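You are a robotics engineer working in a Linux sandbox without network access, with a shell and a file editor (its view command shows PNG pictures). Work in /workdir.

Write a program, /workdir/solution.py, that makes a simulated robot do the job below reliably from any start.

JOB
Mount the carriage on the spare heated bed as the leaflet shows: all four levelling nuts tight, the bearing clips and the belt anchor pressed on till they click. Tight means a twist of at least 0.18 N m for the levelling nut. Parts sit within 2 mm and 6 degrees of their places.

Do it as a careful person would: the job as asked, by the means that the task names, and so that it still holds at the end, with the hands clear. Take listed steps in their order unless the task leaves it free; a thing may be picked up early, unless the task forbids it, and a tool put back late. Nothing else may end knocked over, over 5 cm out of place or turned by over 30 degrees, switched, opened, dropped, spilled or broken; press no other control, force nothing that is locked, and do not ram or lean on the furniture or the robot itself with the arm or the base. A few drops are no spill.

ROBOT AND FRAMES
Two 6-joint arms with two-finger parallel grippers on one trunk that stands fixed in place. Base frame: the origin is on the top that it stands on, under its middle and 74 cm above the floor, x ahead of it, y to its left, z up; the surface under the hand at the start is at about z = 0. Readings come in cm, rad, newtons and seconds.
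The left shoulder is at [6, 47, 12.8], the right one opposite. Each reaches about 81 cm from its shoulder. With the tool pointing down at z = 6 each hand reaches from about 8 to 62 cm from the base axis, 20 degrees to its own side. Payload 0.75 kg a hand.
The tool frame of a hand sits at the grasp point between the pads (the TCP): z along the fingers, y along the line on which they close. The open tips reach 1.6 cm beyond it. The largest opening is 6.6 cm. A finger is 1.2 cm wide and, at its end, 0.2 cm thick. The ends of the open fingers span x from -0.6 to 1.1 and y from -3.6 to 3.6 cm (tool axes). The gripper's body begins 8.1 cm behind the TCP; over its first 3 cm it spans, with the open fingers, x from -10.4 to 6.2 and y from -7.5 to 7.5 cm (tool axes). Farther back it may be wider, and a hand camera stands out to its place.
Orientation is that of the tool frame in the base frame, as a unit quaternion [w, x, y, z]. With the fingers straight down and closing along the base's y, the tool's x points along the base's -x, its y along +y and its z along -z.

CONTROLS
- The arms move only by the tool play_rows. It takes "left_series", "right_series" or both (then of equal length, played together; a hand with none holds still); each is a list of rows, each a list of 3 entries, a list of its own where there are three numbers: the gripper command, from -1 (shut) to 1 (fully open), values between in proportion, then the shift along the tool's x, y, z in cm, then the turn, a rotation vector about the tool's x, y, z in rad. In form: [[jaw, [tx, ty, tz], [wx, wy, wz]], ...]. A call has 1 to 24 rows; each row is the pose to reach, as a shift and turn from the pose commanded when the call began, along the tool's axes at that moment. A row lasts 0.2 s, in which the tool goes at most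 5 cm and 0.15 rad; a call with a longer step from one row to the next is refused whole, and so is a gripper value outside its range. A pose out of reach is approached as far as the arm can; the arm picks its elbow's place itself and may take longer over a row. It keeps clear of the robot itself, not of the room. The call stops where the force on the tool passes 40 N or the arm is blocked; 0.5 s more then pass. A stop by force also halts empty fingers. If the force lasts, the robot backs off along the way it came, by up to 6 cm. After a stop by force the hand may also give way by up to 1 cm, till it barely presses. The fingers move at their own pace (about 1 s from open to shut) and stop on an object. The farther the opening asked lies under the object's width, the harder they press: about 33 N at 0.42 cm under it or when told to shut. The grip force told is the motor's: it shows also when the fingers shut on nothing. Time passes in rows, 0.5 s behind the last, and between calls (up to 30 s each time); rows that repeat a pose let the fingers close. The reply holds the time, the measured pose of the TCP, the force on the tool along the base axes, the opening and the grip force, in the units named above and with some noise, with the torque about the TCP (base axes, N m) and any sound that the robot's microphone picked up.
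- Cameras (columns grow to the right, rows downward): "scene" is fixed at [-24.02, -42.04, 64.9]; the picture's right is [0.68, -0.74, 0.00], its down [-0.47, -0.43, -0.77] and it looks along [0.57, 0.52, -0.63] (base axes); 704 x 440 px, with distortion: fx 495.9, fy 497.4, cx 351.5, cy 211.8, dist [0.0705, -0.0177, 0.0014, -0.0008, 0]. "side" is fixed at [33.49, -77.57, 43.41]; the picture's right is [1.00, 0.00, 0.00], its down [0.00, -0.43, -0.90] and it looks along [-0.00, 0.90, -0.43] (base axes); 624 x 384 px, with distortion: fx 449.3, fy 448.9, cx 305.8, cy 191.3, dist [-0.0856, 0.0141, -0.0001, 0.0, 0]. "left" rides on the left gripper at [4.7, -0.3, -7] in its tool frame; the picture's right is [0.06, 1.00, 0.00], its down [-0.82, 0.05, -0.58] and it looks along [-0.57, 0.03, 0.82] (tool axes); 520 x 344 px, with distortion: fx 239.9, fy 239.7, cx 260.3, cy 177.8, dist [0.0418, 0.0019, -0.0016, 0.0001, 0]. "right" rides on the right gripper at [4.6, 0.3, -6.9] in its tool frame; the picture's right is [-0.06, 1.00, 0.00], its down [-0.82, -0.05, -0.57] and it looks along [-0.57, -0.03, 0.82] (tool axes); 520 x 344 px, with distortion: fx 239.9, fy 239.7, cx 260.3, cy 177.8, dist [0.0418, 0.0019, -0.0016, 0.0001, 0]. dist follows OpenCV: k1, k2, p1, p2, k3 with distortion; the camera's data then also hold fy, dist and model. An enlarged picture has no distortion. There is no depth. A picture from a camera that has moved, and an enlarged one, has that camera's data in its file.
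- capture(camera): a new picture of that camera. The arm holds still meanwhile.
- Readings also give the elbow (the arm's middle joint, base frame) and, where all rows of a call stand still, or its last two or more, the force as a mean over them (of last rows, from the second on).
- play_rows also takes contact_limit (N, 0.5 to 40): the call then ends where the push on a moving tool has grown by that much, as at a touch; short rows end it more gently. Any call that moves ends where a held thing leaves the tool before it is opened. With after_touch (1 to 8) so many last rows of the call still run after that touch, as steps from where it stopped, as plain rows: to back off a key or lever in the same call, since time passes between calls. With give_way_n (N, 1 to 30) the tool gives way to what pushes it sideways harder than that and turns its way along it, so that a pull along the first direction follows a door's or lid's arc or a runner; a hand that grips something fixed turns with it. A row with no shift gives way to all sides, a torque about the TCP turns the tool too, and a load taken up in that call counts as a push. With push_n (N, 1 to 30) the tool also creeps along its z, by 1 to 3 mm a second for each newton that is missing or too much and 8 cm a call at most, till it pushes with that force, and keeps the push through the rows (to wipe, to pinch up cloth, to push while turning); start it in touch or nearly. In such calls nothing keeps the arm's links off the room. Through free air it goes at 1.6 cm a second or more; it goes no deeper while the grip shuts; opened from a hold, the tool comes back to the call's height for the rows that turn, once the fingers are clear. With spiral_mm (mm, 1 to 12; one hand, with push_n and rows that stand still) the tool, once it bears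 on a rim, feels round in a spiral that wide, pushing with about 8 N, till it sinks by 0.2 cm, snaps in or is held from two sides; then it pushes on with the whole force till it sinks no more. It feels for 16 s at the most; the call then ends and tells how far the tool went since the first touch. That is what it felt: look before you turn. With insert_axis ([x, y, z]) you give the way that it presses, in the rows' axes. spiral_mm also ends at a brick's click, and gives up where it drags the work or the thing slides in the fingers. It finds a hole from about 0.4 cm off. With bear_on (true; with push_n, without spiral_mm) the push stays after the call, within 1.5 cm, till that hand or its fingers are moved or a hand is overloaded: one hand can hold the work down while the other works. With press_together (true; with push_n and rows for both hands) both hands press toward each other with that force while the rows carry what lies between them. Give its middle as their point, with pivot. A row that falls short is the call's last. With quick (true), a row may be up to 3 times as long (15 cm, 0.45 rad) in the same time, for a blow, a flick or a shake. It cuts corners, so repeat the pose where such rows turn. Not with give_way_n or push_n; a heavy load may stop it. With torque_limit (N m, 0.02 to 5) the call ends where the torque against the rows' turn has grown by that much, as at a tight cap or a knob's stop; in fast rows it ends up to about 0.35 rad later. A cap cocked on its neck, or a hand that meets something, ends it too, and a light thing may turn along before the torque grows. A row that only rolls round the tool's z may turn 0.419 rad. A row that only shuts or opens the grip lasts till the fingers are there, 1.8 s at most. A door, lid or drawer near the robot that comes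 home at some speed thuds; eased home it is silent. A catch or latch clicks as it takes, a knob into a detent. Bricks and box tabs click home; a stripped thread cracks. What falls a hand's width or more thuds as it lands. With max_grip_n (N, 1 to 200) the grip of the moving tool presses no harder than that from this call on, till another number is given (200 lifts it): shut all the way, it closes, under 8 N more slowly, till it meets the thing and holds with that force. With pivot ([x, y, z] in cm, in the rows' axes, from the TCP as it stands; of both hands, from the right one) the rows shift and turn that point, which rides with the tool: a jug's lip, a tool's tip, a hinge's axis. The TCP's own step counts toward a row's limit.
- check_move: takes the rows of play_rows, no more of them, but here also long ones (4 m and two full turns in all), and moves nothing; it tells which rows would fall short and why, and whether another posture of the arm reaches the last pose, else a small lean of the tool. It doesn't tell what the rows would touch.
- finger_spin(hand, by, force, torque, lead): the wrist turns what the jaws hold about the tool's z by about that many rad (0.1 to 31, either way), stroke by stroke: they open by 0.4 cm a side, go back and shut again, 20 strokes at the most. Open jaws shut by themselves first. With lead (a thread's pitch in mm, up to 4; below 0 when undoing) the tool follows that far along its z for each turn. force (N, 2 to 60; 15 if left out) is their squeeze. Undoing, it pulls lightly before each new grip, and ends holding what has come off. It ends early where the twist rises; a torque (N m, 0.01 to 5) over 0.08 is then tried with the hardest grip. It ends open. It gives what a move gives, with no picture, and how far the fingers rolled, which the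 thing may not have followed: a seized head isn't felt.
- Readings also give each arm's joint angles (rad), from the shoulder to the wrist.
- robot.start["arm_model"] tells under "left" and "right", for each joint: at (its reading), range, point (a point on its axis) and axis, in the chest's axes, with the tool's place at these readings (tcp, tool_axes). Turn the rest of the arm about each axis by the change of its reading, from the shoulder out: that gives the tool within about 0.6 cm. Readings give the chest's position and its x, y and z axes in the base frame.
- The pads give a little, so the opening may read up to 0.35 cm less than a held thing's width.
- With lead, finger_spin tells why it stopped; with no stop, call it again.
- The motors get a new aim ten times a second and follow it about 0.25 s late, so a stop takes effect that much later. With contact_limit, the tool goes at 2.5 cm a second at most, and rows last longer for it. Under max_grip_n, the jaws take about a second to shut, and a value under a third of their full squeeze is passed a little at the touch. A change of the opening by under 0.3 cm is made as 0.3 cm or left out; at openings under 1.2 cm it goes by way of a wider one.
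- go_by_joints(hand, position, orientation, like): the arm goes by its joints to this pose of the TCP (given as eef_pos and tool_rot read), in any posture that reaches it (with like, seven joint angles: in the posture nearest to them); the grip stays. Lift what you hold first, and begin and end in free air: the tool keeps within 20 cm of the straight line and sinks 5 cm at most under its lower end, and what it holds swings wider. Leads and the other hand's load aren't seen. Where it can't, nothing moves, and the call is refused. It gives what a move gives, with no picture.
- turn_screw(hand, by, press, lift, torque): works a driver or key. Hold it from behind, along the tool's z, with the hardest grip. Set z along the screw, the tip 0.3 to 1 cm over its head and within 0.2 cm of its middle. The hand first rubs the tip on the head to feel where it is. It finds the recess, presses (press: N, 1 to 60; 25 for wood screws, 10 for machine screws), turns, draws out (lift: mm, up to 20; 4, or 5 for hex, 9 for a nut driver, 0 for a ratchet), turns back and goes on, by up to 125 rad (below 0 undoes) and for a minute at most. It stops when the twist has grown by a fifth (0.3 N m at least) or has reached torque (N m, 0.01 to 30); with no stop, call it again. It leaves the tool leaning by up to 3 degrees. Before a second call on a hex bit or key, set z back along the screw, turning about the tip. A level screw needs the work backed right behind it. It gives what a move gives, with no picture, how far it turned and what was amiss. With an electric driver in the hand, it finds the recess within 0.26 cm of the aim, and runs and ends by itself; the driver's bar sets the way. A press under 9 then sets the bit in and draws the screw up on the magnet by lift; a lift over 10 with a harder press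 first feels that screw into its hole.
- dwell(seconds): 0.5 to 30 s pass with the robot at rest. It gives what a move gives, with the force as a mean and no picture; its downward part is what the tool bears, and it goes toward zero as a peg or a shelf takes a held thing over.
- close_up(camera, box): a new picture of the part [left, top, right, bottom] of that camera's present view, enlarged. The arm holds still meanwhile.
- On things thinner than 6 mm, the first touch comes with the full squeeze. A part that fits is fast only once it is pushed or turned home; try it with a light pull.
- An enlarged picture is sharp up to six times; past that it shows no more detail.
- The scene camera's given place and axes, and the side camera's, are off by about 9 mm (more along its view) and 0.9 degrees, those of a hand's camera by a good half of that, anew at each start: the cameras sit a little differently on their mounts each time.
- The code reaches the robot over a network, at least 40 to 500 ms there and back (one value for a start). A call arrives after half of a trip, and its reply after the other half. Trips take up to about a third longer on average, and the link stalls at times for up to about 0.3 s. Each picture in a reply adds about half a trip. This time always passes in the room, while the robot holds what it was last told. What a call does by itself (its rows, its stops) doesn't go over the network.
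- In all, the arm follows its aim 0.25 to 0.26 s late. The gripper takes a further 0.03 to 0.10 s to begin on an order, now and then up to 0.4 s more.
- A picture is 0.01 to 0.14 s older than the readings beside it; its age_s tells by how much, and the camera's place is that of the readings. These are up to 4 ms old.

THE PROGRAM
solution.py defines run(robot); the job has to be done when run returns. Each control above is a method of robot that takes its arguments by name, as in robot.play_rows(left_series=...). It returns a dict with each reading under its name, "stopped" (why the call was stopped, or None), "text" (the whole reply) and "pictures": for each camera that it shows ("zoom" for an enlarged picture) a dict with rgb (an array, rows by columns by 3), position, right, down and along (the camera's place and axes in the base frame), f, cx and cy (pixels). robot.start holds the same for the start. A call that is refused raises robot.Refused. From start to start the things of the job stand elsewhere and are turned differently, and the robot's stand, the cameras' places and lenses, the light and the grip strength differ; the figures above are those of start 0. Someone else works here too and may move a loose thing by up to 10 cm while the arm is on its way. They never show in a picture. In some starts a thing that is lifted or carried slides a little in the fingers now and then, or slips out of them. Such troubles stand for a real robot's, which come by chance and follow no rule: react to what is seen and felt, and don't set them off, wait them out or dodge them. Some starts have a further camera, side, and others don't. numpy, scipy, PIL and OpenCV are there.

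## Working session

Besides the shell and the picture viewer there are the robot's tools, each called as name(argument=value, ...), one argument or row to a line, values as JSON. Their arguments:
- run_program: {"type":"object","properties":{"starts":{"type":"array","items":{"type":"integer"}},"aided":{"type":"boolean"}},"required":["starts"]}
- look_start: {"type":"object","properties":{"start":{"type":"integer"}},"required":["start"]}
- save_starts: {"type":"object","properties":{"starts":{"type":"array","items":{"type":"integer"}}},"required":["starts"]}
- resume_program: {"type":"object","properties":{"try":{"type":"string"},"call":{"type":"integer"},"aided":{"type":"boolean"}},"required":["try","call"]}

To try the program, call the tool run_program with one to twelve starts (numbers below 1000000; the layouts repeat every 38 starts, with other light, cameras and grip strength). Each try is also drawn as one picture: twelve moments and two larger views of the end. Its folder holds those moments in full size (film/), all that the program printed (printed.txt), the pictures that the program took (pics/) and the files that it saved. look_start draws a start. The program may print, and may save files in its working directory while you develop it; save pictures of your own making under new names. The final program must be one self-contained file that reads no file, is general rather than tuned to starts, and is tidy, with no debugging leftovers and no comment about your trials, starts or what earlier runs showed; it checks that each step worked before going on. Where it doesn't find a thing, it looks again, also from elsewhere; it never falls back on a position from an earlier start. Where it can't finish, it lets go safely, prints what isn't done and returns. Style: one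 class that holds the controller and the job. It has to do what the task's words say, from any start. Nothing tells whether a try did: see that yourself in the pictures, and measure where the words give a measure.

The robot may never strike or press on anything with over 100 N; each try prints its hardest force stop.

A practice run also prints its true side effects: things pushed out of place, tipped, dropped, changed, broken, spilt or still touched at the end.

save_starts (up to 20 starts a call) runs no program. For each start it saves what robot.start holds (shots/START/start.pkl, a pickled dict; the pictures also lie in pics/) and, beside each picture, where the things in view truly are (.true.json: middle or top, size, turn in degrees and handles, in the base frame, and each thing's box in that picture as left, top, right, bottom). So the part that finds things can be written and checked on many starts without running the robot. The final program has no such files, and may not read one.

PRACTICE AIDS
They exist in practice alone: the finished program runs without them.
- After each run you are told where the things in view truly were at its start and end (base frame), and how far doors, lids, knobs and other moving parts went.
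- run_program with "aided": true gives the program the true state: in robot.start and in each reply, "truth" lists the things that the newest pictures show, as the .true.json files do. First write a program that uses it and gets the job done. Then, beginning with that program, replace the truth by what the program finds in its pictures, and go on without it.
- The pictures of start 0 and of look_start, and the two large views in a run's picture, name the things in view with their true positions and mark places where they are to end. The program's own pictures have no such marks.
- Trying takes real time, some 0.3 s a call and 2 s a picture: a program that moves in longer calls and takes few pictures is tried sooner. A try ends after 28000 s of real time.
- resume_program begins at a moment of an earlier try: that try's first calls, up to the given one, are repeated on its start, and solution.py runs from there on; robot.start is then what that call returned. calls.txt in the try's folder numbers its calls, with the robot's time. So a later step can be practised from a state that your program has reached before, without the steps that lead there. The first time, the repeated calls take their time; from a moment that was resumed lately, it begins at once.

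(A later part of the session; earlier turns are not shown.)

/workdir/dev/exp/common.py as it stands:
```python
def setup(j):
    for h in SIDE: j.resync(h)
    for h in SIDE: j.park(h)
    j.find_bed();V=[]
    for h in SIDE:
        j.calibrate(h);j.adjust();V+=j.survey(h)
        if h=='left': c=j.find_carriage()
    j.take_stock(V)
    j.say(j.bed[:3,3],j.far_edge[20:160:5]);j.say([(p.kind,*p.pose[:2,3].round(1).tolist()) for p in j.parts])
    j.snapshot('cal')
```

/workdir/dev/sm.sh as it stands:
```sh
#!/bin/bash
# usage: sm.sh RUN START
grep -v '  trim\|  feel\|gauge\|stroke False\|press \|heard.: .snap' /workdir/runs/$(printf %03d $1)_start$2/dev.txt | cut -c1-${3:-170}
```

```bash
cd /workdir; dev/sm.sh 33 1 150 | grep -v 'picked\|== fitted' | cut -c1-135
```

```text
[75 163s] [30.31 12.64  1.1 ] [('ca', 41.5, 36.9), ('cl', 46.7, -1.2), ('an', 44.8, 3.0), ('be', 16.0, 10.7), ('nu', 10.2, 11.2), ('be'
[104 204s] stop 2.97 [0. 0.] [-0.41  0.   -2.95]
[109 211s] sight spacer 0.96/75 [-0.05  0.02  0.03 -0.24 -0.16 -0.  ]
[144 268s] stop 3.19 [0. 0.] [-0.46  0.02 -3.16]
[149 274s] sight spacer 0.96/76 [-0.04  0.13  0.01 -0.32 -0.02 -0.13]
[180 320s] stop 3.05 [0. 0.] [ 0.13 -0.05 -3.05]
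[185 327s] sight spacer 0.95/71 [-0.07  0.06  0.02 -0.06 -0.1  -0.03]
[247 422s] stop 3.48 [0. 0.] [-0.09  0.13 -3.47]
[256 432s] stop 3.05 [-0.02  0.02] [ 0.11 -0.02 -3.05]
[261 439s] sight spacer 0.97/72 [ 0.15  0.13  0.02 -0.13  0.03 -0.17]
[297 494s] stop 1.24 [0. 0.] [ 0.07 -0.01 -1.24]
[301 500s] down 0.014038769592157163
[305 504s] sight carriage 0.84/205 [ 0.09  0.05 -0.03 -0.01  0.11  0.36]
[333 542s] stop 1.24 [0. 0.] [-0.01 -0.04 -1.24]
[343 553s] stop 1.14 [0.06 0.02] [-0.    0.05 -1.14]
[351 562s] stop 1.12 [-0.04  0.1 ] [ 0.15  0.01 -1.12]
[360 572s] stop 1.11 [ 0.02 -0.1 ] [-0.03  0.06 -1.11]
[372 587s] stop 1.09 [-0.04 -0.12] [-0.22 -0.09 -1.09]
[390 610s] stop 1.11 [-0.12  0.02] [-0.03 -0.16 -1.1 ]
[403 626s] stop 0.72 [ 0.08 -0.12] [-0.1   0.05 -0.72]
[406 630s] down 0.24688747386511373
[442 711s] stroke True [-0.02 -0.17  0.52] 1.55 3.17 [0.15, 0.1, -0.18]
[455 729s] tight [(0.11, 12), (0.14, 13), (0.18, 16), (0.26, 18), (0.39, 22)]
[458 732s] sight nut 0.61/97 [ 0.02 -0.    0.05 -0.02 -0.09 -0.19]
[488 775s] stop 0.85 [0. 0.] [ 0.08  0.03 -0.85]
[492 780s] down 0.5030928242612271
[525 862s] stroke True [-0.09  0.02  0.67] -2.64 3.17 [-0.01, 0.08, -0.16]
[542 888s] tight [(0.08, 7), (0.1, 6), (0.11, 14), (0.2, 18), (0.29, 19), (0.35, 20), (0.38, 25)]
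[545 891s] sight nut 0.56/91 [-0.06  0.05  0.04 -0.17 -0.1  -0.2 ]
[574 935s] stop 0.99 [0. 0.] [ 0.1  -0.06 -0.98]
[578 939s] down 0.526579903807258
[615 1030s] stroke True [-0.3  -0.06  0.44] -1.67 3.24 [0.41, -0.09, -0.13]
[632 1054s] tight [(0.09, 10), (0.03, 3), (0.13, 7), (0.19, 16), (0.27, 17), (0.29, 27), (0.42, 32)]
[635 1057s] sight nut 0.52/79 [ 0.    0.06  0.01 -0.49  0.14 -0.37]
[669 1113s] stop 0.88 [0. 0.] [-0.15 -0.01 -0.88]
[672 1117s] down 0.34247154864151447
[709 1207s] stroke True [0.08 0.25 0.59] 1.84 3.24 [-0.01, 0.02, -0.2]
[722 1225s] tight [(0.11, 12), (0.16, 11), (0.26, 23), (0.32, 21), (0.39, 28)]
[725 1228s] sight nut 0.62/105 [0.05 0.1  0.05 0.25 0.09 0.29]
[730 1239s] sight nut 0.49/79 [ 0.03 -0.05  0.13  0.05  0.53 -0.09]
[746 1262s] tight [(0.33, 26), (0.4, 34)]
[753 1276s] sight nut 0.55/86 [ 0.01 -0.    0.11 -0.51 -0.32 -0.22]
[770 1300s] tight [(0.02, 7), (0.18, 15), (0.38, 30)]
[779 1320s] sight nut 0.55/86 [ 0.12  0.06  0.12  0.07 -0.14 -0.09]
[795 1343s] tight [(0.23, 22), (0.15, 18), (0.41, 34)]
[804 1363s] sight nut 0.52/82 [ 0.05  0.02  0.13 -0.12 -0.15  0.11]
[818 1383s] tight [(0.4, 26)]
[852 1435s] stop 0.11 [0. 0.] [ 0.04 -0.02 -0.1 ]
[856 1440s] sight bearing 1.00/60 [ 0.03  0.07 -0.04 -0.1   0.01 -0.17]
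[939 1592s] stop 0.26 [0. 0.] [-0.01 -0.02 -0.26]
[954 1610s] stop 0.00 [ 0.   -0.06] [ 0.01  0.   -0.  ]
[958 1615s] sight bearing 1.00/60 [ 0.06  0.02 -0.05 -0.05  0.01 -0.39]
[989 1663s] stop 0.08 [0. 0.] [-0.03 -0.01 -0.08]
[993 1668s] sight bearing 0.98/65 [ 0.13  0.05 -0.07  0.18  0.03  0.14]
[1050 1757s] stop 0.03 [0. 0.] [ 0.06 -0.03 -0.03]
[1054 1762s] sight bearing 1.00/56 [ 0.06  0.06 -0.07 -0.13  0.01 -0.36]
[1117 1862s] stop 0.14 [0. 0.] [ 0.   -0.01 -0.14]
[1125 1873s] sight clip 0.88/94 [ 0.16  0.03 -0.11 -0.03 -0.11 -0.03]
[1186 1971s] stop 0.22 [0. 0.] [ 0.04  0.   -0.22]
[1194 1982s] sight clip 0.94/97 [ 0.1   0.05 -0.07 -0.15  0.08 -0.13]
[1249 2074s] stop 0.52 [0. 0.] [-0.04  0.04 -0.52]
[1259 2086s] stop 0.49 [0.   0.02] [ 0.04 -0.   -0.49]
[1266 2093s] stop 0.56 [0.   0.08] [ 0.05 -0.04 -0.56]
[1275 2103s] stop 0.53 [0.  0.1] [ 0.1   0.03 -0.53]
[1284 2114s] stop 0.59 [ 0.  -0.1] [-0.17  0.02 -0.59]
[1294 2126s] stop 0.57 [ 0.  -0.1] [-0.19  0.02 -0.57]
[1305 2139s] stop 0.16 [ 0.  -0.1] [-0.03  0.03 -0.16]
[1312 2148s] sight clip 0.94/101 [ 0.07 -0.01 -0.07  0.03 -0.06  0.13]
[1369 2243s] stop 0.14 [0. 0.] [-0.02  0.01 -0.14]
[1376 2252s] sight clip 0.93/99 [ 0.12  0.06 -0.12 -0.14 -0.05 -0.31]
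[1407 2302s] stop 0.15 [0. 0.] [ 0.03 -0.03 -0.15]
[1414 2311s] sight anchor 0.82/131 [ 0.1   0.02 -0.01 -0.12 -0.95  0.23]
```

```bash
cd /workdir; for s in 2 5 13; do echo == $s; grep -v '  trim\|  feel\|gauge' runs/033_start$s/dev.txt | sed -n '/picked nut/,$p' | grep -v 'picked\|stroke False' | cut -c1-190; done
```

```text
== 2
[346 578s] stop 1.25 [0. 0.] [-0.03  0.03 -1.25]
[359 595s] stop 1.33 [-0.06 -0.02] [-0.08 -0.19 -1.33]
[368 606s] stop 1.35 [-0.06  0.02] [-0.01 -0.03 -1.35]
[378 618s] stop 1.34 [0.02 0.1 ] [ 0.13  0.12 -1.34]
[392 636s] stop 0.88 [ 0.06 -0.08] [-0.09  0.01 -0.88]
[395 640s] down 0.38042077836091154
[433 736s] stroke True [0.39 0.41 0.55] 2.02 3.2 [-0.1, -0.08, -0.11]
[452 763s] tight [(0.08, 10), (0.11, 8), (0.15, 13), (0.08, 7), (0.21, 17), (0.34, 24), (0.34, 28), (0.39, 30)]
[455 766s] sight nut 0.55/85 [ 0.06  0.07  0.02 -0.13  0.23 -0.19]
[455 766s] == fitted nut True True
[511 862s] stop 0.87 [0. 0.] [ 0.09  0.01 -0.87]
[515 867s] down 0.5194802501020168
[554 963s] stroke True [-0.01  0.2   0.67] 2.36 3.2 [-0.11, 0.13, -0.22]
[571 988s] tight [(0.19, 24), (0.21, 15), (0.3, 20), (0.37, 30), (0.28, 21), (0.08, 6), (0.4, 23)]
[574 991s] sight nut 0.56/89 [ 0.04  0.06  0.04 -0.15  0.16  0.01]
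[574 991s] == fitted nut True True
[607 1044s] stop 1.45 [0. 0.] [-0.16 -0.04 -1.44]
[618 1058s] stop 0.97 [-0.02  0.  ] [ 0.04 -0.07 -0.97]
[622 1064s] down 0.5584461637523226
[664 1159s] stroke True [0.3  0.02 0.38] -2.62 3.2 [0.07, -0.02, -0.09]
[693 1200s] not tight [(0.1, 12), (0.1, 15), (0.13, 9), (0.16, 14), (0.22, 17), (0.29, 18), (0.34, 21), (0.36, 26), (0.08, 7), (0.21, 17), (0.03, 6), (0.04, 9), (0.03, 5)]
[694 1202s] NOTE play_rows {'stopped': 'stopped in row 2 (right hand): the force on the tool passed its limit at 40 N (the readings are from after the stop); the commanded pose is now the me
[701 1212s] sight nut 0.57/74 [ 0.09  0.05  0.08 -0.21  0.21 -0.04]
[701 1212s] == fitted nut False True
[759 1311s] stop 0.86 [0. 0.] [ 0.15 -0.07 -0.86]
[762 1315s] down 0.39733882789760583
[799 1401s] stroke True [-0.04 -0.04  0.68] 2.57 3.2 [-0.01, 0.12, -0.29]
[810 1417s] tight [(0.21, 19), (0.13, 15), (0.37, 25), (0.41, 28)]
[813 1420s] sight nut 0.61/95 [-0.04  0.02  0.03 -0.13  0.1   0.06]
[813 1420s] == fitted nut True True
[817 1431s] sight nut 0.55/89 [-0.01  0.02  0.11 -0.27  0.28  0.51]
[834 1456s] tight [(0.32, 24), (0.27, 18), (0.21, 14), (0.46, 31)]
[841 1470s] sight nut 0.54/85 [ 0.02  0.01  0.06 -0.29  0.11  0.34]
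[857 1494s] tight [(0.1, 3), (0.26, 17), (0.42, 30)]
[866 1514s] sight nut 0.50/78 [ 0.1   0.06  0.15 -0.09 -0.22 -0.06]
[889 1548s] NOTE play_rows {'stopped': 'stopped in row 3 (right hand): the held thing left the tool; the commanded pose is now the measured one'}
[901 1566s] not tight [(0.13, 14), (0.24, 24), (0.33, 30), (0.07, 7), (0.13, 14), (0.19, 15), (0.03, 4), (0.0, 0), (-0.02, 1), (0.0, 4), (-0.01, 8), (0.01, 0), (0.0, 5)]
== 5
[349 505s] stop 0.87 [0. 0.] [-0.08  0.   -0.87]
[352 508s] down 0.24728389866185935
[390 589s] sight nut 0.59/84 [ 0.03 -0.03  0.07  0.29 -0.05 -0.15]
[390 589s] == fitted nut False True
[450 682s] stop 0.85 [0. 0.] [ 0.19 -0.01 -0.84]
[454 686s] down 0.3769256475947789
[492 779s] stroke True [-0.01  0.13  0.66] 2.43 3.2 [-0.1, 0.02, -0.24]
[505 795s] tight [(0.28, 17), (0.26, 20), (0.13, 11), (0.31, 24), (0.4, 24)]
[508 798s] sight nut 0.60/100 [ 0.06 -0.06  0.09 -0.21  0.01 -0.43]
[508 798s] == fitted nut True True
[535 838s] stop 0.82 [0. 0.] [ 0.14 -0.01 -0.82]
[539 842s] down 0.573823172596881
[573 917s] stroke True [-0.22 -0.11  0.2 ] 1.08 3.2 [-0.09, -0.13, -0.04]
[581 928s] sight nut 0.49/70 [ 0.04  0.11  0.08  0.46  0.55 -0.08]
[581 928s] == fitted nut False True
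[644 1025s] stop 1.43 [0. 0.] [ 0.01 -0.03 -1.43]
[654 1035s] stop 0.86 [ 0.04 -0.02] [-0.04 -0.05 -0.86]
[657 1038s] down 0.4350220129891185
[695 1122s] stroke True [ 0.04 -0.09  0.62] 2.18 3.17 [0.03, 0.13, -0.24]
[704 1134s] tight [(0.22, 17), (0.31, 24), (0.39, 32)]
[707 1137s] sight nut 0.54/88 [ 0.02 -0.01  0.06 -0.14 -0.03  0.21]
[707 1137s] == fitted nut True True
[712 1148s] sight nut 0.52/83 [ 0.04  0.08  0.07 -0.24  0.05 -0.04]
[743 1187s] tight [(0.04, 3), (0.1, 11), (0.14, 2), (0.1, 12), (0.12, 12), (0.2, 13), (0.28, 18), (0.3, 23), (0.35, 24), (0.39, 25)]
[749 1197s] sight nut 0.51/79 [ 0.12 -0.06  0.13 -0.1  -0.04  0.05]
[764 1216s] tight [(0.35, 24), (0.5, 38)]
[773 1236s] sight nut 0.51/80 [ 0.07  0.08  0.18  0.41 -0.04 -0.01]
[808 1281s] not tight [(0.05, 5), (0.04, 10), (0.02, 13), (0.07, 11), (0.02, 8), (0.02, 6), (0.05, 4), (0.04, 4), (0.02, 10), (0.03, 10), (0.04, 4), (0.03, 4), (0.04, 3)]
== 13
[300 538s] stop 1.53 [0. 0.] [-0.04 -0.   -1.53]
[308 548s] stop 1.40 [-0.02 -0.02] [ 0.08 -0.05 -1.4 ]
[318 561s] stop 1.66 [-0.06  0.02] [-0.03  0.03 -1.67]
[330 577s] stop 1.36 [-0.08  0.  ] [ 0.07  0.03 -1.36]
[340 590s] stop 1.38 [-0.12  0.  ] [ 0.1   0.1  -1.37]
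[348 600s] stop 1.14 [-0.12 -0.08] [ 0.23  0.03 -1.13]
[359 615s] stop 1.40 [ 0.14 -0.06] [-0.02 -0.22 -1.4 ]
[368 627s] stop 1.11 [ 0.12 -0.06] [ 0.19 -0.12 -1.11]
[376 636s] stop 1.00 [ 0.12 -0.04] [ 0.11 -0.17 -1.  ]
[381 643s] down 0.6565269773548963
[395 664s] sight nut 0.00/0 [-0. -0.  0.  0.  0. -0.]
[395 664s] == fitted nut False False
[423 717s] stop 0.97 [0. 0.] [ 0.11 -0.02 -0.97]
[426 721s] down 0.40399701451697184
[465 811s] stroke True [-0.12  0.15  0.51] 2.1 3.18 [-0.01, -0.04, -0.26]
[478 830s] tight [(0.15, 8), (0.23, 20), (0.31, 25), (0.37, 30), (0.46, 35)]
[481 834s] sight nut 0.55/89 [ 0.05 -0.03  0.06 -0.42 -0.16  0.1 ]
[481 834s] == fitted nut True True
[508 881s] stop 0.98 [0. 0.] [-0.01 -0.07 -0.99]
[511 885s] down 0.415332052439674
[558 990s] stroke True [-0.01 -0.18  0.57] -2.62 3.18 [-0.28, -0.31, -0.13]
[575 1015s] tight [(0.11, 10), (0.11, 15), (0.15, 13), (0.19, 19), (0.24, 22), (0.26, 18), (0.42, 30)]
[578 1019s] sight nut 0.48/77 [ 0.09  0.04  0.09 -0.28 -0.07  0.04]
[578 1019s] == fitted nut True True
[637 1121s] stop 1.53 [0. 0.] [-0.14  0.11 -1.53]
[648 1136s] stop 0.98 [0. 0.] [ 0.19 -0.06 -0.98]
[651 1140s] down 0.4282274508036242
[688 1234s] stroke True [-0.3   0.34  0.4 ] 2.54 3.18 [-0.17, 0.12, -0.21]
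[703 1256s] tight [(0.13, 12), (0.07, 8), (0.16, 14), (0.33, 16), (0.37, 33), (0.47, 32)]
[706 1259s] sight nut 0.53/85 [ 0.09  0.06  0.03 -0.17 -0.13  0.15]
[706 1259s] == fitted nut True True
[713 1276s] sight nut 0.05/8 [-0.12 -0.29  0.01  0.06 -0.04 -0.01]
```

```bash
cd /workdir; ls; wc -l src/*; cat mk.sh; cat src/a_geometry.py
```

```text
dev
mk.sh
pics
runs
shots
solution.py
src
start0
v
  163 src/a_geometry.py
  148 src/b_shapes.py
  360 src/c_vision.py
  406 src/d_control.py
   80 src/e_find.py
  227 src/f_handle.py
  197 src/g_place.py
 1581 total
#!/bin/bash
cd /workdir; cat src/[a-z]_*.py > dev/job.py; cat dev/job.py dev/trailer.py dev/exp/common.py dev/exp/$1.py > solution.py; python -c "import ast;ast.parse(open('solution.py').read())"; wc -l dev/job.py
"""Mounts the carriage set on the spare heated bed, in the order of the leaflet.

Lengths are in cm, angles in rad, and poses are 4 x 4 matrices. Both arms first calibrate
themselves on the bed. Every part is then found, gripped and guided home by fitting its
outline in the pictures of the hand cameras.
"""
from itertools import product
from types import SimpleNamespace as Record

import cv2
import numpy as np
from scipy.optimize import least_squares
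from scipy.spatial.transform import Rotation

# ---------------------------------------------------------------------------------- poses

X, Y, Z = 0, 1, 2
DEG = np.pi / 180
CORNERS = [(-1, -1), (1, 1), (-1, 1), (1, -1)]


def pose(rotation=np.eye(3), place=(0, 0, 0)):
    out = np.eye(4)
    out[:3, :3], out[:3, 3] = rotation, place
    return out


def shift(x=0, y=0, z=0):
    return pose(place=(x, y, z))


def turn(axis, angle):
    """Turn about a coordinate axis; an array of angles gives an array of poses."""
    out = np.zeros(np.shape(angle) + (4, 4))
    i, j = (axis + 1) % 3, (axis + 2) % 3
    out[..., 3, 3] = out[..., axis, axis] = 1
    out[..., i, i] = out[..., j, j] = np.cos(angle)
    out[..., j, i], out[..., i, j] = np.sin(angle), -np.sin(angle)
    return out


def twist(vector):
    """Pose from a shift and a rotation vector."""
    return pose(Rotation.from_rotvec(vector[3:]).as_matrix(), vector[:3])


def untwist(frame):
    return np.concatenate([frame[..., :3, 3], Rotation.from_matrix(frame[..., :3, :3]).as_rotvec()], -1)


def inv(frame):
    return np.linalg.inv(frame)


def apply(frame, points):
    return np.asarray(points) @ frame[:3, :3].T + frame[:3, 3]


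def length(vectors):
    return np.linalg.norm(vectors, axis=-1)


def unit(vectors):
    return vectors / np.maximum(length(vectors), 1e-9)[..., None]


def heading(frame):
    return np.arctan2(frame[1, 0], frame[0, 0])


def tilt(frame):
    """Angle between the z axis of a pose and that of its parent."""
    return np.arccos(np.clip(frame[2, 2], -1, 1))


def jacobian(function, at, step=1e-5):
    value = function(at)
    return np.array([(function(at + step * way) - value) / step for way in np.eye(len(at))]).T


# ----------------------------------------------------------------------------------- arms

SIDE = {"left": 1, "right": -1}
DOWN = turn(Y, np.pi)
LINKS = [(Z, (0, 0, 0)), (Y, (0, 0, 0)), (Y, (5.95, 0, 30)), (Z, (0, 0, 20)), (Y, (0, 0, 10)), (Z, (0, 0, 19.975))]
JOINT_RANGE = np.array([[-2.9, -1.7, 0.40, -1.6, 0.3, -2.95], [2.9, 1.15, 3.0, 1.6, 2.1, 2.95]])
LINK_MASSES = [(1, 0.8, (2, 0, 21)), (2, 0.8, (0, 0, 10)), (3, 0.4, (0, 0, 5)), (5, 0.8, (0, 0, -10.5))]
CAMERA_MOUNT = {
    hand: pose(Rotation.from_matrix([[0.06 * s, -0.817, -0.574], [0.998, 0.049 * s, 0.034 * s],
                                     [0, -0.575, 0.818]]).as_matrix(), (4.7, -0.27 * s, -6.9))
    for hand, s in SIDE.items()}
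SHOULDER = np.eye(6)[1]
TIP = np.array([0.35, 0, 1.6])
FULL_OPENING = 6.6


def shoulder(hand):
    return np.array([6, 47 * SIDE[hand], 12.8])


def link_frames(hand, joints):
    """Poses of the six links, the last being the tool's, at one or many sets of joint angles."""
    frame, frames = shift(*shoulder(hand)), []
    for k, (axis, offset) in enumerate(LINKS):
        frame = frame @ shift(*offset) @ turn(axis, joints[..., k] * (1 if axis == Y else -SIDE[hand]))
        frames.append(frame)
    return frames


def forward(hand, joints):
    return link_frames(hand, joints)[-1]


def inverse(hand, tool):
    """Joint angles that give a tool pose with the elbow up, or None beyond the arm's length."""
    side = SIDE[hand]
    wrist = apply(tool, (0, 0, -19.975)) - shoulder(hand)
    upper, lower, crank = np.hypot(5.95, 30), 30, np.arctan2(5.95, 30)
    cosine = (wrist @ wrist - upper ** 2 - lower ** 2) / (2 * upper * lower)
    if abs(cosine) >= 1:
        return None
    bend, swing = np.arccos(cosine), np.arctan2(wrist[1], wrist[0])
    lean = np.arctan2(length(wrist[:2]), wrist[2]) - np.arctan2(lower * np.sin(bend), upper + lower * cosine)
    rest = inv(turn(Z, swing) @ turn(Y, lean + bend)) @ tool
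    roll, pitch, spin = Rotation.from_matrix(rest[:3, :3]).as_euler("ZYZ")
    return np.array([-side * swing, lean - crank, bend + crank, -side * roll, pitch, -side * spin])


def clear_of_wall(hand, joints):
    """The wall is beside the left arm's foot, so that elbow must not swing out past it."""
    return hand == "right" or -30 * np.sin(joints[1]) * np.sin(joints[0]) < 6


def joint_torques(hand, joints, loads):
    """Torques (N m) on the joints from forces (N), each given with its link and its point there."""
    frames, torques = link_frames(hand, joints), np.zeros(6)
    for link, force, point in loads:
        for k in range(link + 1):
            axis = frames[k][:3, LINKS[k][0]] * (1 if LINKS[k][0] == Y else -SIDE[hand])
            torques[k] += axis @ np.cross(apply(frames[link], point) - frames[k][:3, 3], force) / 100
    return torques


def joint_slack(hand, joints, payload):
    """How far each joint lies from its command while it is driven up, and while it is driven down."""
    weights = [(link, (0, 0, -9.81 * mass), point) for link, mass, point in LINK_MASSES + [(5, payload, TIP)]]
    load = joint_torques(hand, joints, weights)
    rising = np.array([-3.2, -2, -3, -2.5, -4.3, -4.3]) + np.array([0, 0.8, 0, 15, 0, 0]) * load
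    falling = np.array([3.2, 15, 14, 2.5, 4.3, 4.3]) + np.array([0, 3, 0, 15, 0, 0]) * load
    return rising / 1000, falling / 1000


def hand_points(opening):
    """Points on the fingers and round the gripper's body, in tool axes."""
    half = opening / 2
    points = []
    for z in (1.6, 0.6, -0.6, -2, -3.5):
        grow = (1.6 - z) / 4.6
        xs = np.linspace(-0.2 - 1.6 * grow, 0.9 + 0.9 * grow, 3)
        points += product(xs, np.outer((-1, 1), (half + 0.4 * grow, half + 0.2 + 1.9 * grow)).ravel(), [z])
    points += product((-3, 0, 3), (-7.5, -5, -2.5, 0, 2.5, 5, 7.5), (-8, -11, -14))
    points += product((-10.4, -7, 6.2), (-3, 0, 3), (-8, -11, -14))
    return np.array(points)
```

```bash
cd /workdir; cat src/d_control.py
```

```text
# ------------------------------------------------------------------- controller and the job

# How far an arm may be from its drawing: joint zeros, camera seat, and the height and lean of its foot.
ARM_SPREAD = np.r_[0.02, 0.01, 0.01, 0.05, 0.05, 0.08, [1.0] * 3, [0.008] * 3, 0.1, 0.1, 0.1, 0.003, 0.003]
TRAVEL_HEIGHT = 10
JAW_GAP = 1.3
LEANS = (0, 10, -10, 20, -20, 30, -30, 38, -38)
ANY_TURN, HALF_TURN = np.arange(0, 360, 15) * DEG, (0, np.pi)
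# For each part: the grip that fits it (its spins and leans, the fingertips' height on the part, and where along
# the pads it sits), the turns that leave it the same, the share of its outline that a good fit explains, the
# heights over its seat at which it begins to go in and at which it is surely in, and its play there in x and y.
KINDS = {
    "spacer": Record(spins=(), leans=LEANS[:5], height=0.6, pad=0.3, turns=ANY_TURN, score=0.5,
                     entry=3.6, inside=3.27, play=(0.1, 0.1)),
    "carriage": Record(spins=(0, 180), leans=(0,), height=0.12, pad=0.35, turns=HALF_TURN, score=0.6,
                       entry=1.8, inside=1.47, play=(0.1, 0.1)),
    "nut": Record(spins=(), leans=(0,), height=0.3, pad=0, turns=ANY_TURN, score=0.35,
                  entry=1.4, inside=1.07, play=(0.1, 0.1)),
    "bearing": Record(spins=(0, 180), leans=LEANS[:3], height=0.65, pad=0.3, turns=HALF_TURN, score=0.55,
                      entry=0.4, inside=0.18, play=(0.3, 0.06)),
    "clip": Record(spins=(90, 270), leans=(0,), height=0.8, pad=0.3, turns=HALF_TURN, score=0.6,
                   entry=0.6, inside=0.3, play=(0.2, 0.05)),
    "anchor": Record(spins=(0, 90, 180, 270), leans=(0,), height=0.9, pad=0.3, turns=HALF_TURN, score=0.6,
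                     entry=0.9, inside=0.3, play=(0.07, 0.07)),
}
PLATE_HEIGHT = 2.2
# The steps of the leaflet: each kind of part with its seats in the bed's frame.
STEPS = {"spacer": [shift(x, y) for x, y in STUDS], "carriage": [shift(z=PLATE_HEIGHT)],
         "nut": [shift(x, y, PLATE_HEIGHT) for x, y in STUDS],
         "bearing": [shift(x, y, PLATE_HEIGHT) for x, y in CRADLES],
         "clip": [shift(x, y, PLATE_HEIGHT) for x, y in CRADLES], "anchor": [shift(z=PLATE_HEIGHT)]}
JOINT_STIFFNESS = 295
NUT_OPENING, ROLL, TWIST = 4.4, 2.7, 0.37


class Assembler:
    """Drives the two arms and does the job."""

    def __init__(self, robot):
        self.robot = robot
        self.state = robot.start
        self.pictures = robot.start["pictures"]
        self.wood = {name: wood_chroma(picture) for name, picture in self.pictures.items()}
        self.arms = {hand: Record(errors=np.zeros(len(ARM_SPREAD)), command=None, opening=FULL_OPENING,
                                  held=None, fingers=None, sightings=[]) for hand in SIDE}
        self.bed = None
        self.far_edge = np.full(len(GRID), 50.0)
        self.parts = []
        self.mounted = []
        self.bare = None

    # ---- readings and calibrated kinematics

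    def call(self, control, **arguments):
        reply = getattr(self.robot, control)(**arguments)
        if "left_joint angles" in reply:
            self.state = reply
        return reply

    def joints(self, hand):
        """The joint readings, refined with the finer reading of the tool's place."""
        joints = np.array(self.state[hand + "_joint angles"])[[0, 1, 3, 4, 5, 6]]
        places = forward(hand, joints + 1e-5 * np.eye(7, 6))[:, :3, 3]
        return joints + 1e-5 * (self.state[hand + "_eef_pos"] - places[6]) @ np.linalg.pinv(places[:6] - places[6])

    def width(self, hand):
        return self.state[hand + "_gripper_width"]

    @staticmethod
    def foot(hand, errors):
        return shift(6, 47 * SIDE[hand]) @ twist(np.r_[errors[12:], 0]) @ shift(-6, -47 * SIDE[hand])

    def tool(self, hand, joints=None, errors=None):
        """The true pose of the tool at some joint readings."""
        joints = self.joints(hand) if joints is None else joints
        errors = self.arms[hand].errors if errors is None else errors
        return self.foot(hand, errors) @ forward(hand, joints + errors[:6])

    def mount(self, hand, errors=None):
        errors = self.arms[hand].errors if errors is None else errors
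        return CAMERA_MOUNT[hand] @ twist(errors[6:12])

    def solve(self, hand, tool):
        """The joint readings at which the tool truly has a pose, or None if it is out of reach."""
        errors = self.arms[hand].errors
        joints = inverse(hand, inv(self.foot(hand, errors)) @ tool)
        if joints is None:
            return None
        joints = joints - errors[:6]
        inside = (joints > JOINT_RANGE[0]).all() and (joints < JOINT_RANGE[1]).all()
        return joints if inside and clear_of_wall(hand, joints) else None

    # ---- motion

    def slack(self, hand, joints):
        held = self.arms[hand].held
        return joint_slack(hand, joints, 0.22 if held and held.kind == "carriage" else 0)

    def resync(self, hand):
        """Makes the arm's command known again after a call that has changed it by itself."""
        arm, joints = self.arms[hand], self.joints(hand)
        arm.command = joints - np.mean(self.slack(hand, joints), 0)
        target = forward(hand, arm.command)
        self.call("go_by_joints", hand=hand, position=target[:3, 3].tolist(),
                  orientation=np.roll(Rotation.from_matrix(target[:3, :3]).as_quat(), 1).tolist(),
                  like=self.state[hand + "_joint angles"])

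    def send(self, hand, commands, **limits):
        """Plays joint commands as rows. Returns the last reply; a stop ends the series."""
        arm, dense = self.arms[hand], []
        for before, after in zip([arm.command] + commands, commands):
            step = untwist(inv(forward(hand, before)) @ forward(hand, after))
            count = int(max(length(step[:3]) / 4.5, length(step[3:]) / 0.14)) + 1
            dense += list(np.linspace(before, after, count + 1)[1:])
        for batch in np.array_split(np.array(dense), (len(dense) + 19) // 20):
            steps = untwist(inv(forward(hand, arm.command)) @ forward(hand, batch))
            reply = self.play(hand, steps, batch[-1], **limits)
            if reply["stopped"]:
                break
        return reply

    def play(self, hand, steps, command, **limits):
        """Plays shifts and turns that end at a joint command."""
        arm = self.arms[hand]
        jaw = float(np.clip(2 * arm.opening / FULL_OPENING - 1, -1, 1))
        reply = self.call("play_rows", **{hand + "_series": [[jaw, step[:3], step[3:]] for step in steps.tolist()]}, **limits)
        arm.command = command
        if reply["stopped"]:
            self.resync(hand)
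        if arm.held and self.width(hand) < arm.held.width - 0.5:
            raise InterruptedError(f"the {arm.held.kind} has slipped out of the {hand} hand")
        return reply

    def roll(self, hand, angle, pace=0.41, **limits):
        """Rolls the tool about its own axis to an angle, clockwise from the middle of its range."""
        command = self.arms[hand].command
        way = angle + SIDE[hand] * command[5]
        shares = np.r_[np.linspace(0, 1, int(abs(way) / pace) + 2)[1:], 1]
        return self.play(hand, np.outer(shares, (0, 0, 0, 0, 0, way)), np.r_[command[:5], -SIDE[hand] * angle], **limits)

    def follow(self, hand, path, **limits):
        """Drives the joints through a path of readings, leading each by its friction."""
        arm, here = self.arms[hand], self.joints(hand)
        moving = np.abs(np.array(path) - here).max(0) > 4e-4
        lag, commands, previous = here - arm.command, [], here
        for joints in path:
            rising, falling = self.slack(hand, joints)
            if np.abs(joints - here).max() < 0.1:
                rising, falling = np.minimum(rising, lag), np.maximum(falling, lag)
            step = (joints - previous) * moving
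            lag = np.where(step > 0, rising, np.where(step < 0, falling, lag))
            commands += [] if commands else [here - lag]
            commands.append(joints - lag)
            previous = joints
        return self.send(hand, commands, **limits)

    @staticmethod
    def eased(rows):
        """Shares of a way that takes about so many rows, beginning and ending gently."""
        time = np.linspace(0, 1, int(1.3 * rows) + 3)[1:]
        return time - 0.7 * np.sin(2 * np.pi * time) / (2 * np.pi)

    def line(self, hand, target, speed=12, **limits):
        """Moves the tool straight to a true pose."""
        start = self.tool(hand)
        step = untwist(inv(start) @ target)
        rows = max(length(step[:3]) / (0.2 * speed), length(step[3:]) / 0.1)
        path = [self.solve(hand, start @ twist(share * step)) for share in self.eased(rows)]
        path = [joints for joints in path if joints is not None]
        return self.follow(hand, path, **limits) if path else self.state

    def swing(self, hand, goal):
        """Moves by the joints to a set of readings."""
        here = self.joints(hand)
        rows = np.abs((goal - here) / (0.07, 0.07, 0.09, 0.11, 0.11, 0.11)).max()
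        return self.follow(hand, [here + share * (goal - here) for share in self.eased(rows)])

    def relax(self, hand):
        """Puts each joint's command in the middle of its friction, where the joint doesn't creep."""
        joints = self.joints(hand)
        self.send(hand, list(np.linspace(self.arms[hand].command, joints - np.mean(self.slack(hand, joints), 0), 4)[1:]))

    def radius(self, hand):
        return length(self.tool(hand)[:2, 3] - shoulder(hand)[:2])

    def sink(self, hand, depth):
        """Lowers or lifts the tool a little by the shoulder alone, which gives the cleanest path."""
        arm, joints = self.arms[hand], self.joints(hand)
        goal = arm.command.copy()
        goal[1] = joints[1] + depth / self.radius(hand) - self.slack(hand, joints)[int(depth < 0)][1]
        self.send(hand, list(np.linspace(arm.command, goal, 5)[1:]))

    def hover(self, hand, tool, height):
        """Goes to where the shoulder alone can lower the tool by a height into a pose."""
        joints = self.solve(hand, tool)
        if joints is not None:
            self.line(hand, self.tool(hand, joints - SHOULDER * height / self.radius(hand)), speed=6)
            self.relax(hand)

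    def trim(self, hand, offset, goal, tolerance, twist_tolerance):
        """Steers the wrist until a frame on the tool, lowered by the shoulder, would land on a goal."""
        def miss(joints):
            for _ in range(2):
                joints = joints + SHOULDER * ((self.tool(hand, joints) @ offset)[2, 3] - goal[2, 3]) / radius
            landed = self.tool(hand, joints) @ offset
            return np.r_[goal[:2, 3] - landed[:2, 3], heading(goal @ inv(landed))]

        radius = self.radius(hand)
        for attempt in range(10):
            joints = self.joints(hand)
            error = miss(joints)
            self.say('  trim', error * [1, 1, 57])
            if length(error[:2]) < tolerance * (1 + attempt / 10) and abs(error[2]) < twist_tolerance * (1 + attempt / 10):
                break
            step = -np.linalg.solve(jacobian(miss, joints)[:, 3:], error)
            command = self.arms[hand].command + np.r_[0, 0, 0, step] * (1 if length(error[:2]) > 0.15 else 0.7)
            # The robot ignores very small changes, so the shoulder makes a detour within its friction.
            self.send(hand, [command - 0.005 * SHOULDER, command] * 2)

    def feel_down(self, hand, offset, height, step=0.25):
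        """Lowers a frame on the tool to a height, or until it meets something. Tells how far above it stays."""
        def above():
            return (self.tool(hand) @ offset)[2, 3] - height

        self.sink(hand, max(above() - 2 * step, 0.1))
        pressed = 0
        while above() > 0.05 and pressed < (0.3 if above() < 3 * step else 0.6):
            before, way = above(), min(step, above() + 0.05)
            command = self.arms[hand].command + SHOULDER * way / self.radius(hand)
            self.send(hand, [command] * 2)
            pressed = max(0, pressed + way - before + above())
            self.say('  feel %.2f %.2f' % (above(), pressed), (self.tool(hand) @ offset)[:2, 3], self.state[hand + '_wrist_force'])
        return above()

    def press(self, hand, force):
        """Pushes straight down with about a force (N), to which the shoulder and the elbow each give their share."""
        arm, joints = self.arms[hand], self.joints(hand)
        rising, falling = self.slack(hand, joints)
        goal = joints - (rising + (falling - rising) * (1 - SHOULDER) / 2)
        goal += joint_torques(hand, joints, [(5, (0, 0, -force), TIP)]) / JOINT_STIFFNESS
        goal = np.where((0, 1, 1, 0, 0, 0), goal, arm.command)
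        return self.send(hand, list(np.linspace(arm.command, goal, 4)[1:]) + [goal])

    def clearance(self, tool, opening, blocks=()):
        """Least room between the hand and the table, the trunk, the leaflets and some blocks."""
        points = hand_points(opening)
        margin = np.clip(-0.12 * points[:, 2], 0, 1)
        points = apply(tool, points)
        x, y, z = points.T
        trunk = np.hypot(x + 0.35 * np.maximum(z - 11, 0), y) - np.interp(z, (4, 7, 11, 13, 40), (5.1, 4.3, 3.5, 2.3, 7))
        gaps = [z + 0.3, trunk, np.maximum((np.interp(y, GRID, self.far_edge) - x) * 0.9 + z * 0.43, z - 30)]
        for frame, half, top in blocks:
            local = apply(inv(frame), points)
            gaps.append(np.maximum(length(np.maximum(np.abs(local[:, :2]) - half, 0)), local[:, 2] - top))
        return (np.min(gaps, 0) - margin).min()

    def travel(self, hand, target):
        """Goes to a pose by way of a height at which the hand passes over everything."""
        arm, goal = self.arms[hand], self.solve(hand, target)
        for other in SIDE.keys() - {hand}:
            if self.tool(other)[1, 3] * SIDE[other] < 42 and target[1, 3] * SIDE[hand] < 46:
                self.park(other)
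        ends = [self.tool(hand), target]
        for height in range(TRAVEL_HEIGHT, 34, 4):
            ways = [self.raised(hand, end, height) for end in ends]
            tools = self.tool(hand, np.linspace(*ways, 15))
            if min(min(self.clearance(tool, arm.opening), tool[2, 3] - 8.5) for tool in tools[1:-1]) > 0.5:
                break
        if ends[0][2, 3] < height - 0.5:
            self.line(hand, self.tool(hand, ways[0]), speed=18)
        self.swing(hand, ways[1])
        if length(ways[1] - goal) > 1e-3:
            self.line(hand, target, speed=18)

    def raised(self, hand, tool, height):
        """Joint readings for a pose lifted to a height, drawn toward the shoulder as far as need be."""
        inward = unit(shoulder(hand)[:2] - tool[:2, 3])
        for distance in np.arange(0, 30, 0.5):
            joints = self.solve(hand, shift(*distance * inward, max(0, height - tool[2, 3])) @ tool)
            if joints is not None:
                return joints
        return self.joints(hand)

    def park(self, hand):
        self.travel(hand, shift(34, 47 * SIDE[hand], 20) @ DOWN)

    # ---- pictures

    def look(self, hand, at=None, zoom=1):
        """A picture from a hand, with the camera's calibrated pose; enlarged round a point if one is given."""
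        camera = self.tool(hand) @ self.mount(hand)
        if zoom == 1:
            picture = self.call("capture", camera=hand)["pictures"][hand]
        else:
            whole = make_view(self.pictures[hand], self.wood[hand])
            whole.pose, size = camera, np.array(whole.free.shape[::-1])
            corner = np.clip(project(whole, np.eye(4), at) - size / zoom / 2, 0, size - size / zoom)
            area = np.r_[corner, corner + size / zoom].astype(int).tolist()
            picture = self.call("close_up", camera=hand, box=area)["pictures"]["zoom"]
        view = make_view(picture, self.wood[hand])
        view.pose, view.tool, view.joints = camera, self.tool(hand), self.joints(hand)
        hulls = [(hull + (0, self.width(hand) / 2, 0)) * (1, side, 1) for hull in FINGER_HULLS for side in (-1, 1)]
        view.free = 1 - silhouette(view, view.tool, hulls, 3)
        return view

    def viewpoint(self, hand, point, distance, spin=0.0, lean=0.0, way=0.0):
        """A clear tool pose that points at a place from a distance, leaning out as little as it must."""
        swing = np.arctan2(*(point - shoulder(hand))[1::-1])
        for out, extra in product(np.arange(0, 56, 5) * DEG, (0, 0.5, -0.5, 1.2, -1.2)):
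            tool = (shift(*point) @ turn(Z, swing) @ turn(Y, -out) @ turn(Z, way) @ turn(Y, -lean)
                    @ turn(Z, spin - swing + extra - way) @ DOWN @ shift(z=-distance))
            if self.solve(hand, tool) is not None and self.clearance(tool, FULL_OPENING) > 1:
                return tool
        return None

    # ---- calibration

    def see_fingers(self, hand):
        """Measures where the camera sits on the hand from the outline of the open fingers."""
        view = self.look(hand)
        view.free[:] = 1
        fit = track(view, lambda frame: finger_marks(self.width(hand), (inv(frame) @ view.pose)[:3, 3]), view.tool, [1] * 3 + [0.008] * 3,
                    (28, 20, 12, 6, 3, 2))
        if fit.score > 0.7:
            arm = self.arms[hand]
            arm.fingers = Record(seen=inv(view.pose) @ fit.pose, weights=self.whitening(fit.information, 0.005))
            arm.errors[6:12] = untwist(inv(arm.fingers.seen @ CAMERA_MOUNT[hand]))

    @staticmethod
    def whitening(information, floor, noise=0):
        """Weights that turn the error of a fitted pose into numbers of about one."""
        spread = inv(information / 2 + 1e-6 * np.eye(6)) + np.diag([floor] * 3 + [floor / 30] * 3) ** 2 + noise
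        return np.linalg.cholesky(inv(spread)).T

    def see_bed(self, hand):
        """Adds a measurement of the bed from where the hand is to its calibration."""
        view = self.look(hand)
        rough = rough_bed(view, self.bed)
        fit = None if rough is None else track_shape(view, shape(SOLIDS["bed"] + SOLIDS["nest"]), rough, [1] * 3 + [0.1] * 3, (5, 3, 2, 2))
        if fit and fit.score > 0.7 and fit.count > 120:
            seen = inv(view.pose) @ fit.pose
            wobble = 7e-4 * jacobian(lambda joints: untwist(inv(self.tool(hand, joints) @ self.mount(hand) @ seen) @ fit.pose), view.joints)
            self.arms[hand].sightings.append((view.joints, seen, self.whitening(fit.information, 0.01, wobble @ wobble.T)))

    def adjust(self):
        """Fits both arms' errors and the bed's place to all that the cameras have measured."""
        def unpack(scaled):
            bed = shift(*scaled[:2] * 3) @ self.bed @ turn(Z, scaled[2] * 0.1)
            return bed, dict(zip(SIDE, scaled[3:].reshape(2, -1) * ARM_SPREAD))

        def misses(scaled):
            bed, errors = unpack(scaled)
            out = [scaled]
            for hand, arm in self.arms.items():
                mount = self.mount(hand, errors[hand])
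                if arm.fingers:
                    out.append(arm.fingers.weights @ untwist(inv(mount @ arm.fingers.seen)))
                if arm.sightings:
                    joints, seen, weights = map(np.array, zip(*arm.sightings))
                    apart = untwist(inv(self.tool(hand, joints, errors[hand]) @ mount @ seen) @ bed)
                    out.append(np.einsum("nij,nj->ni", weights, apart).ravel())
            return np.concatenate(out)

        start = np.concatenate([np.zeros(3)] + [arm.errors / ARM_SPREAD for arm in self.arms.values()])
        start = least_squares(misses, start, max_nfev=6).x
        self.bed, errors = unpack(least_squares(misses, start, loss="soft_l1", f_scale=2, max_nfev=30).x)
        for hand, arm in self.arms.items():
            arm.errors = errors[hand]

    def find_bed(self):
        """Finds the bed roughly: with a fixed camera, else by looking over the table with the hands."""
        for name in self.wood.keys() - SIDE.keys():
            self.bed = rough_bed(make_view(self.call("capture", camera=name)["pictures"][name], self.wood[name]))
            if self.bed is not None:
                break
        for hand, x, y in product(SIDE, (30, 40, 20), (10, 0, 20)):
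            if self.bed is None:
                self.travel(hand, self.viewpoint(hand, np.array([x, y, 0]), 28))
                self.bed = rough_bed(self.look(hand))
                self.park(hand)
        if self.bed is None:
            raise RuntimeError("the bed was not found")
        self.bed = shift(*self.bed[:2, 3], BED_HEIGHT) @ turn(Z, heading(self.bed) % np.pi)
        self.far_edge[:] = self.bed[0, 3] + 18

    def calibrate(self, hand):
        arm = self.arms[hand]
        for k, spin in enumerate([0, 0.9, 1.7, 2.5, -2.5, -1.7, -0.9, 0.2, 1.3, 2.1, -2.1, -1.3, -0.4, 0.5]):
            if len(arm.sightings) >= 8 and arm.fingers:
                return
            distance, spin = (13, 19)[k % 2], spin + np.arctan2(*(self.bed[:3, 3] - shoulder(hand))[1::-1])
            tool = self.viewpoint(hand, self.bed[:3, 3], distance, spin)
            aim = self.bed[:3, 3] + (0 if tool is None else 4 * tool[:3, 0] * (1, 1, 0))
            tool = self.viewpoint(hand, aim, distance, spin, 0.2, 2.4 * k)
            if tool is None:
                continue
            self.travel(hand, tool)
            if not arm.fingers:
                self.see_fingers(hand)
            self.see_bed(hand)
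            if len(arm.sightings) == 2:
                self.adjust()
        if len(arm.sightings) < 5:
            raise RuntimeError(f"the {hand} arm could not be calibrated on the bed")
```

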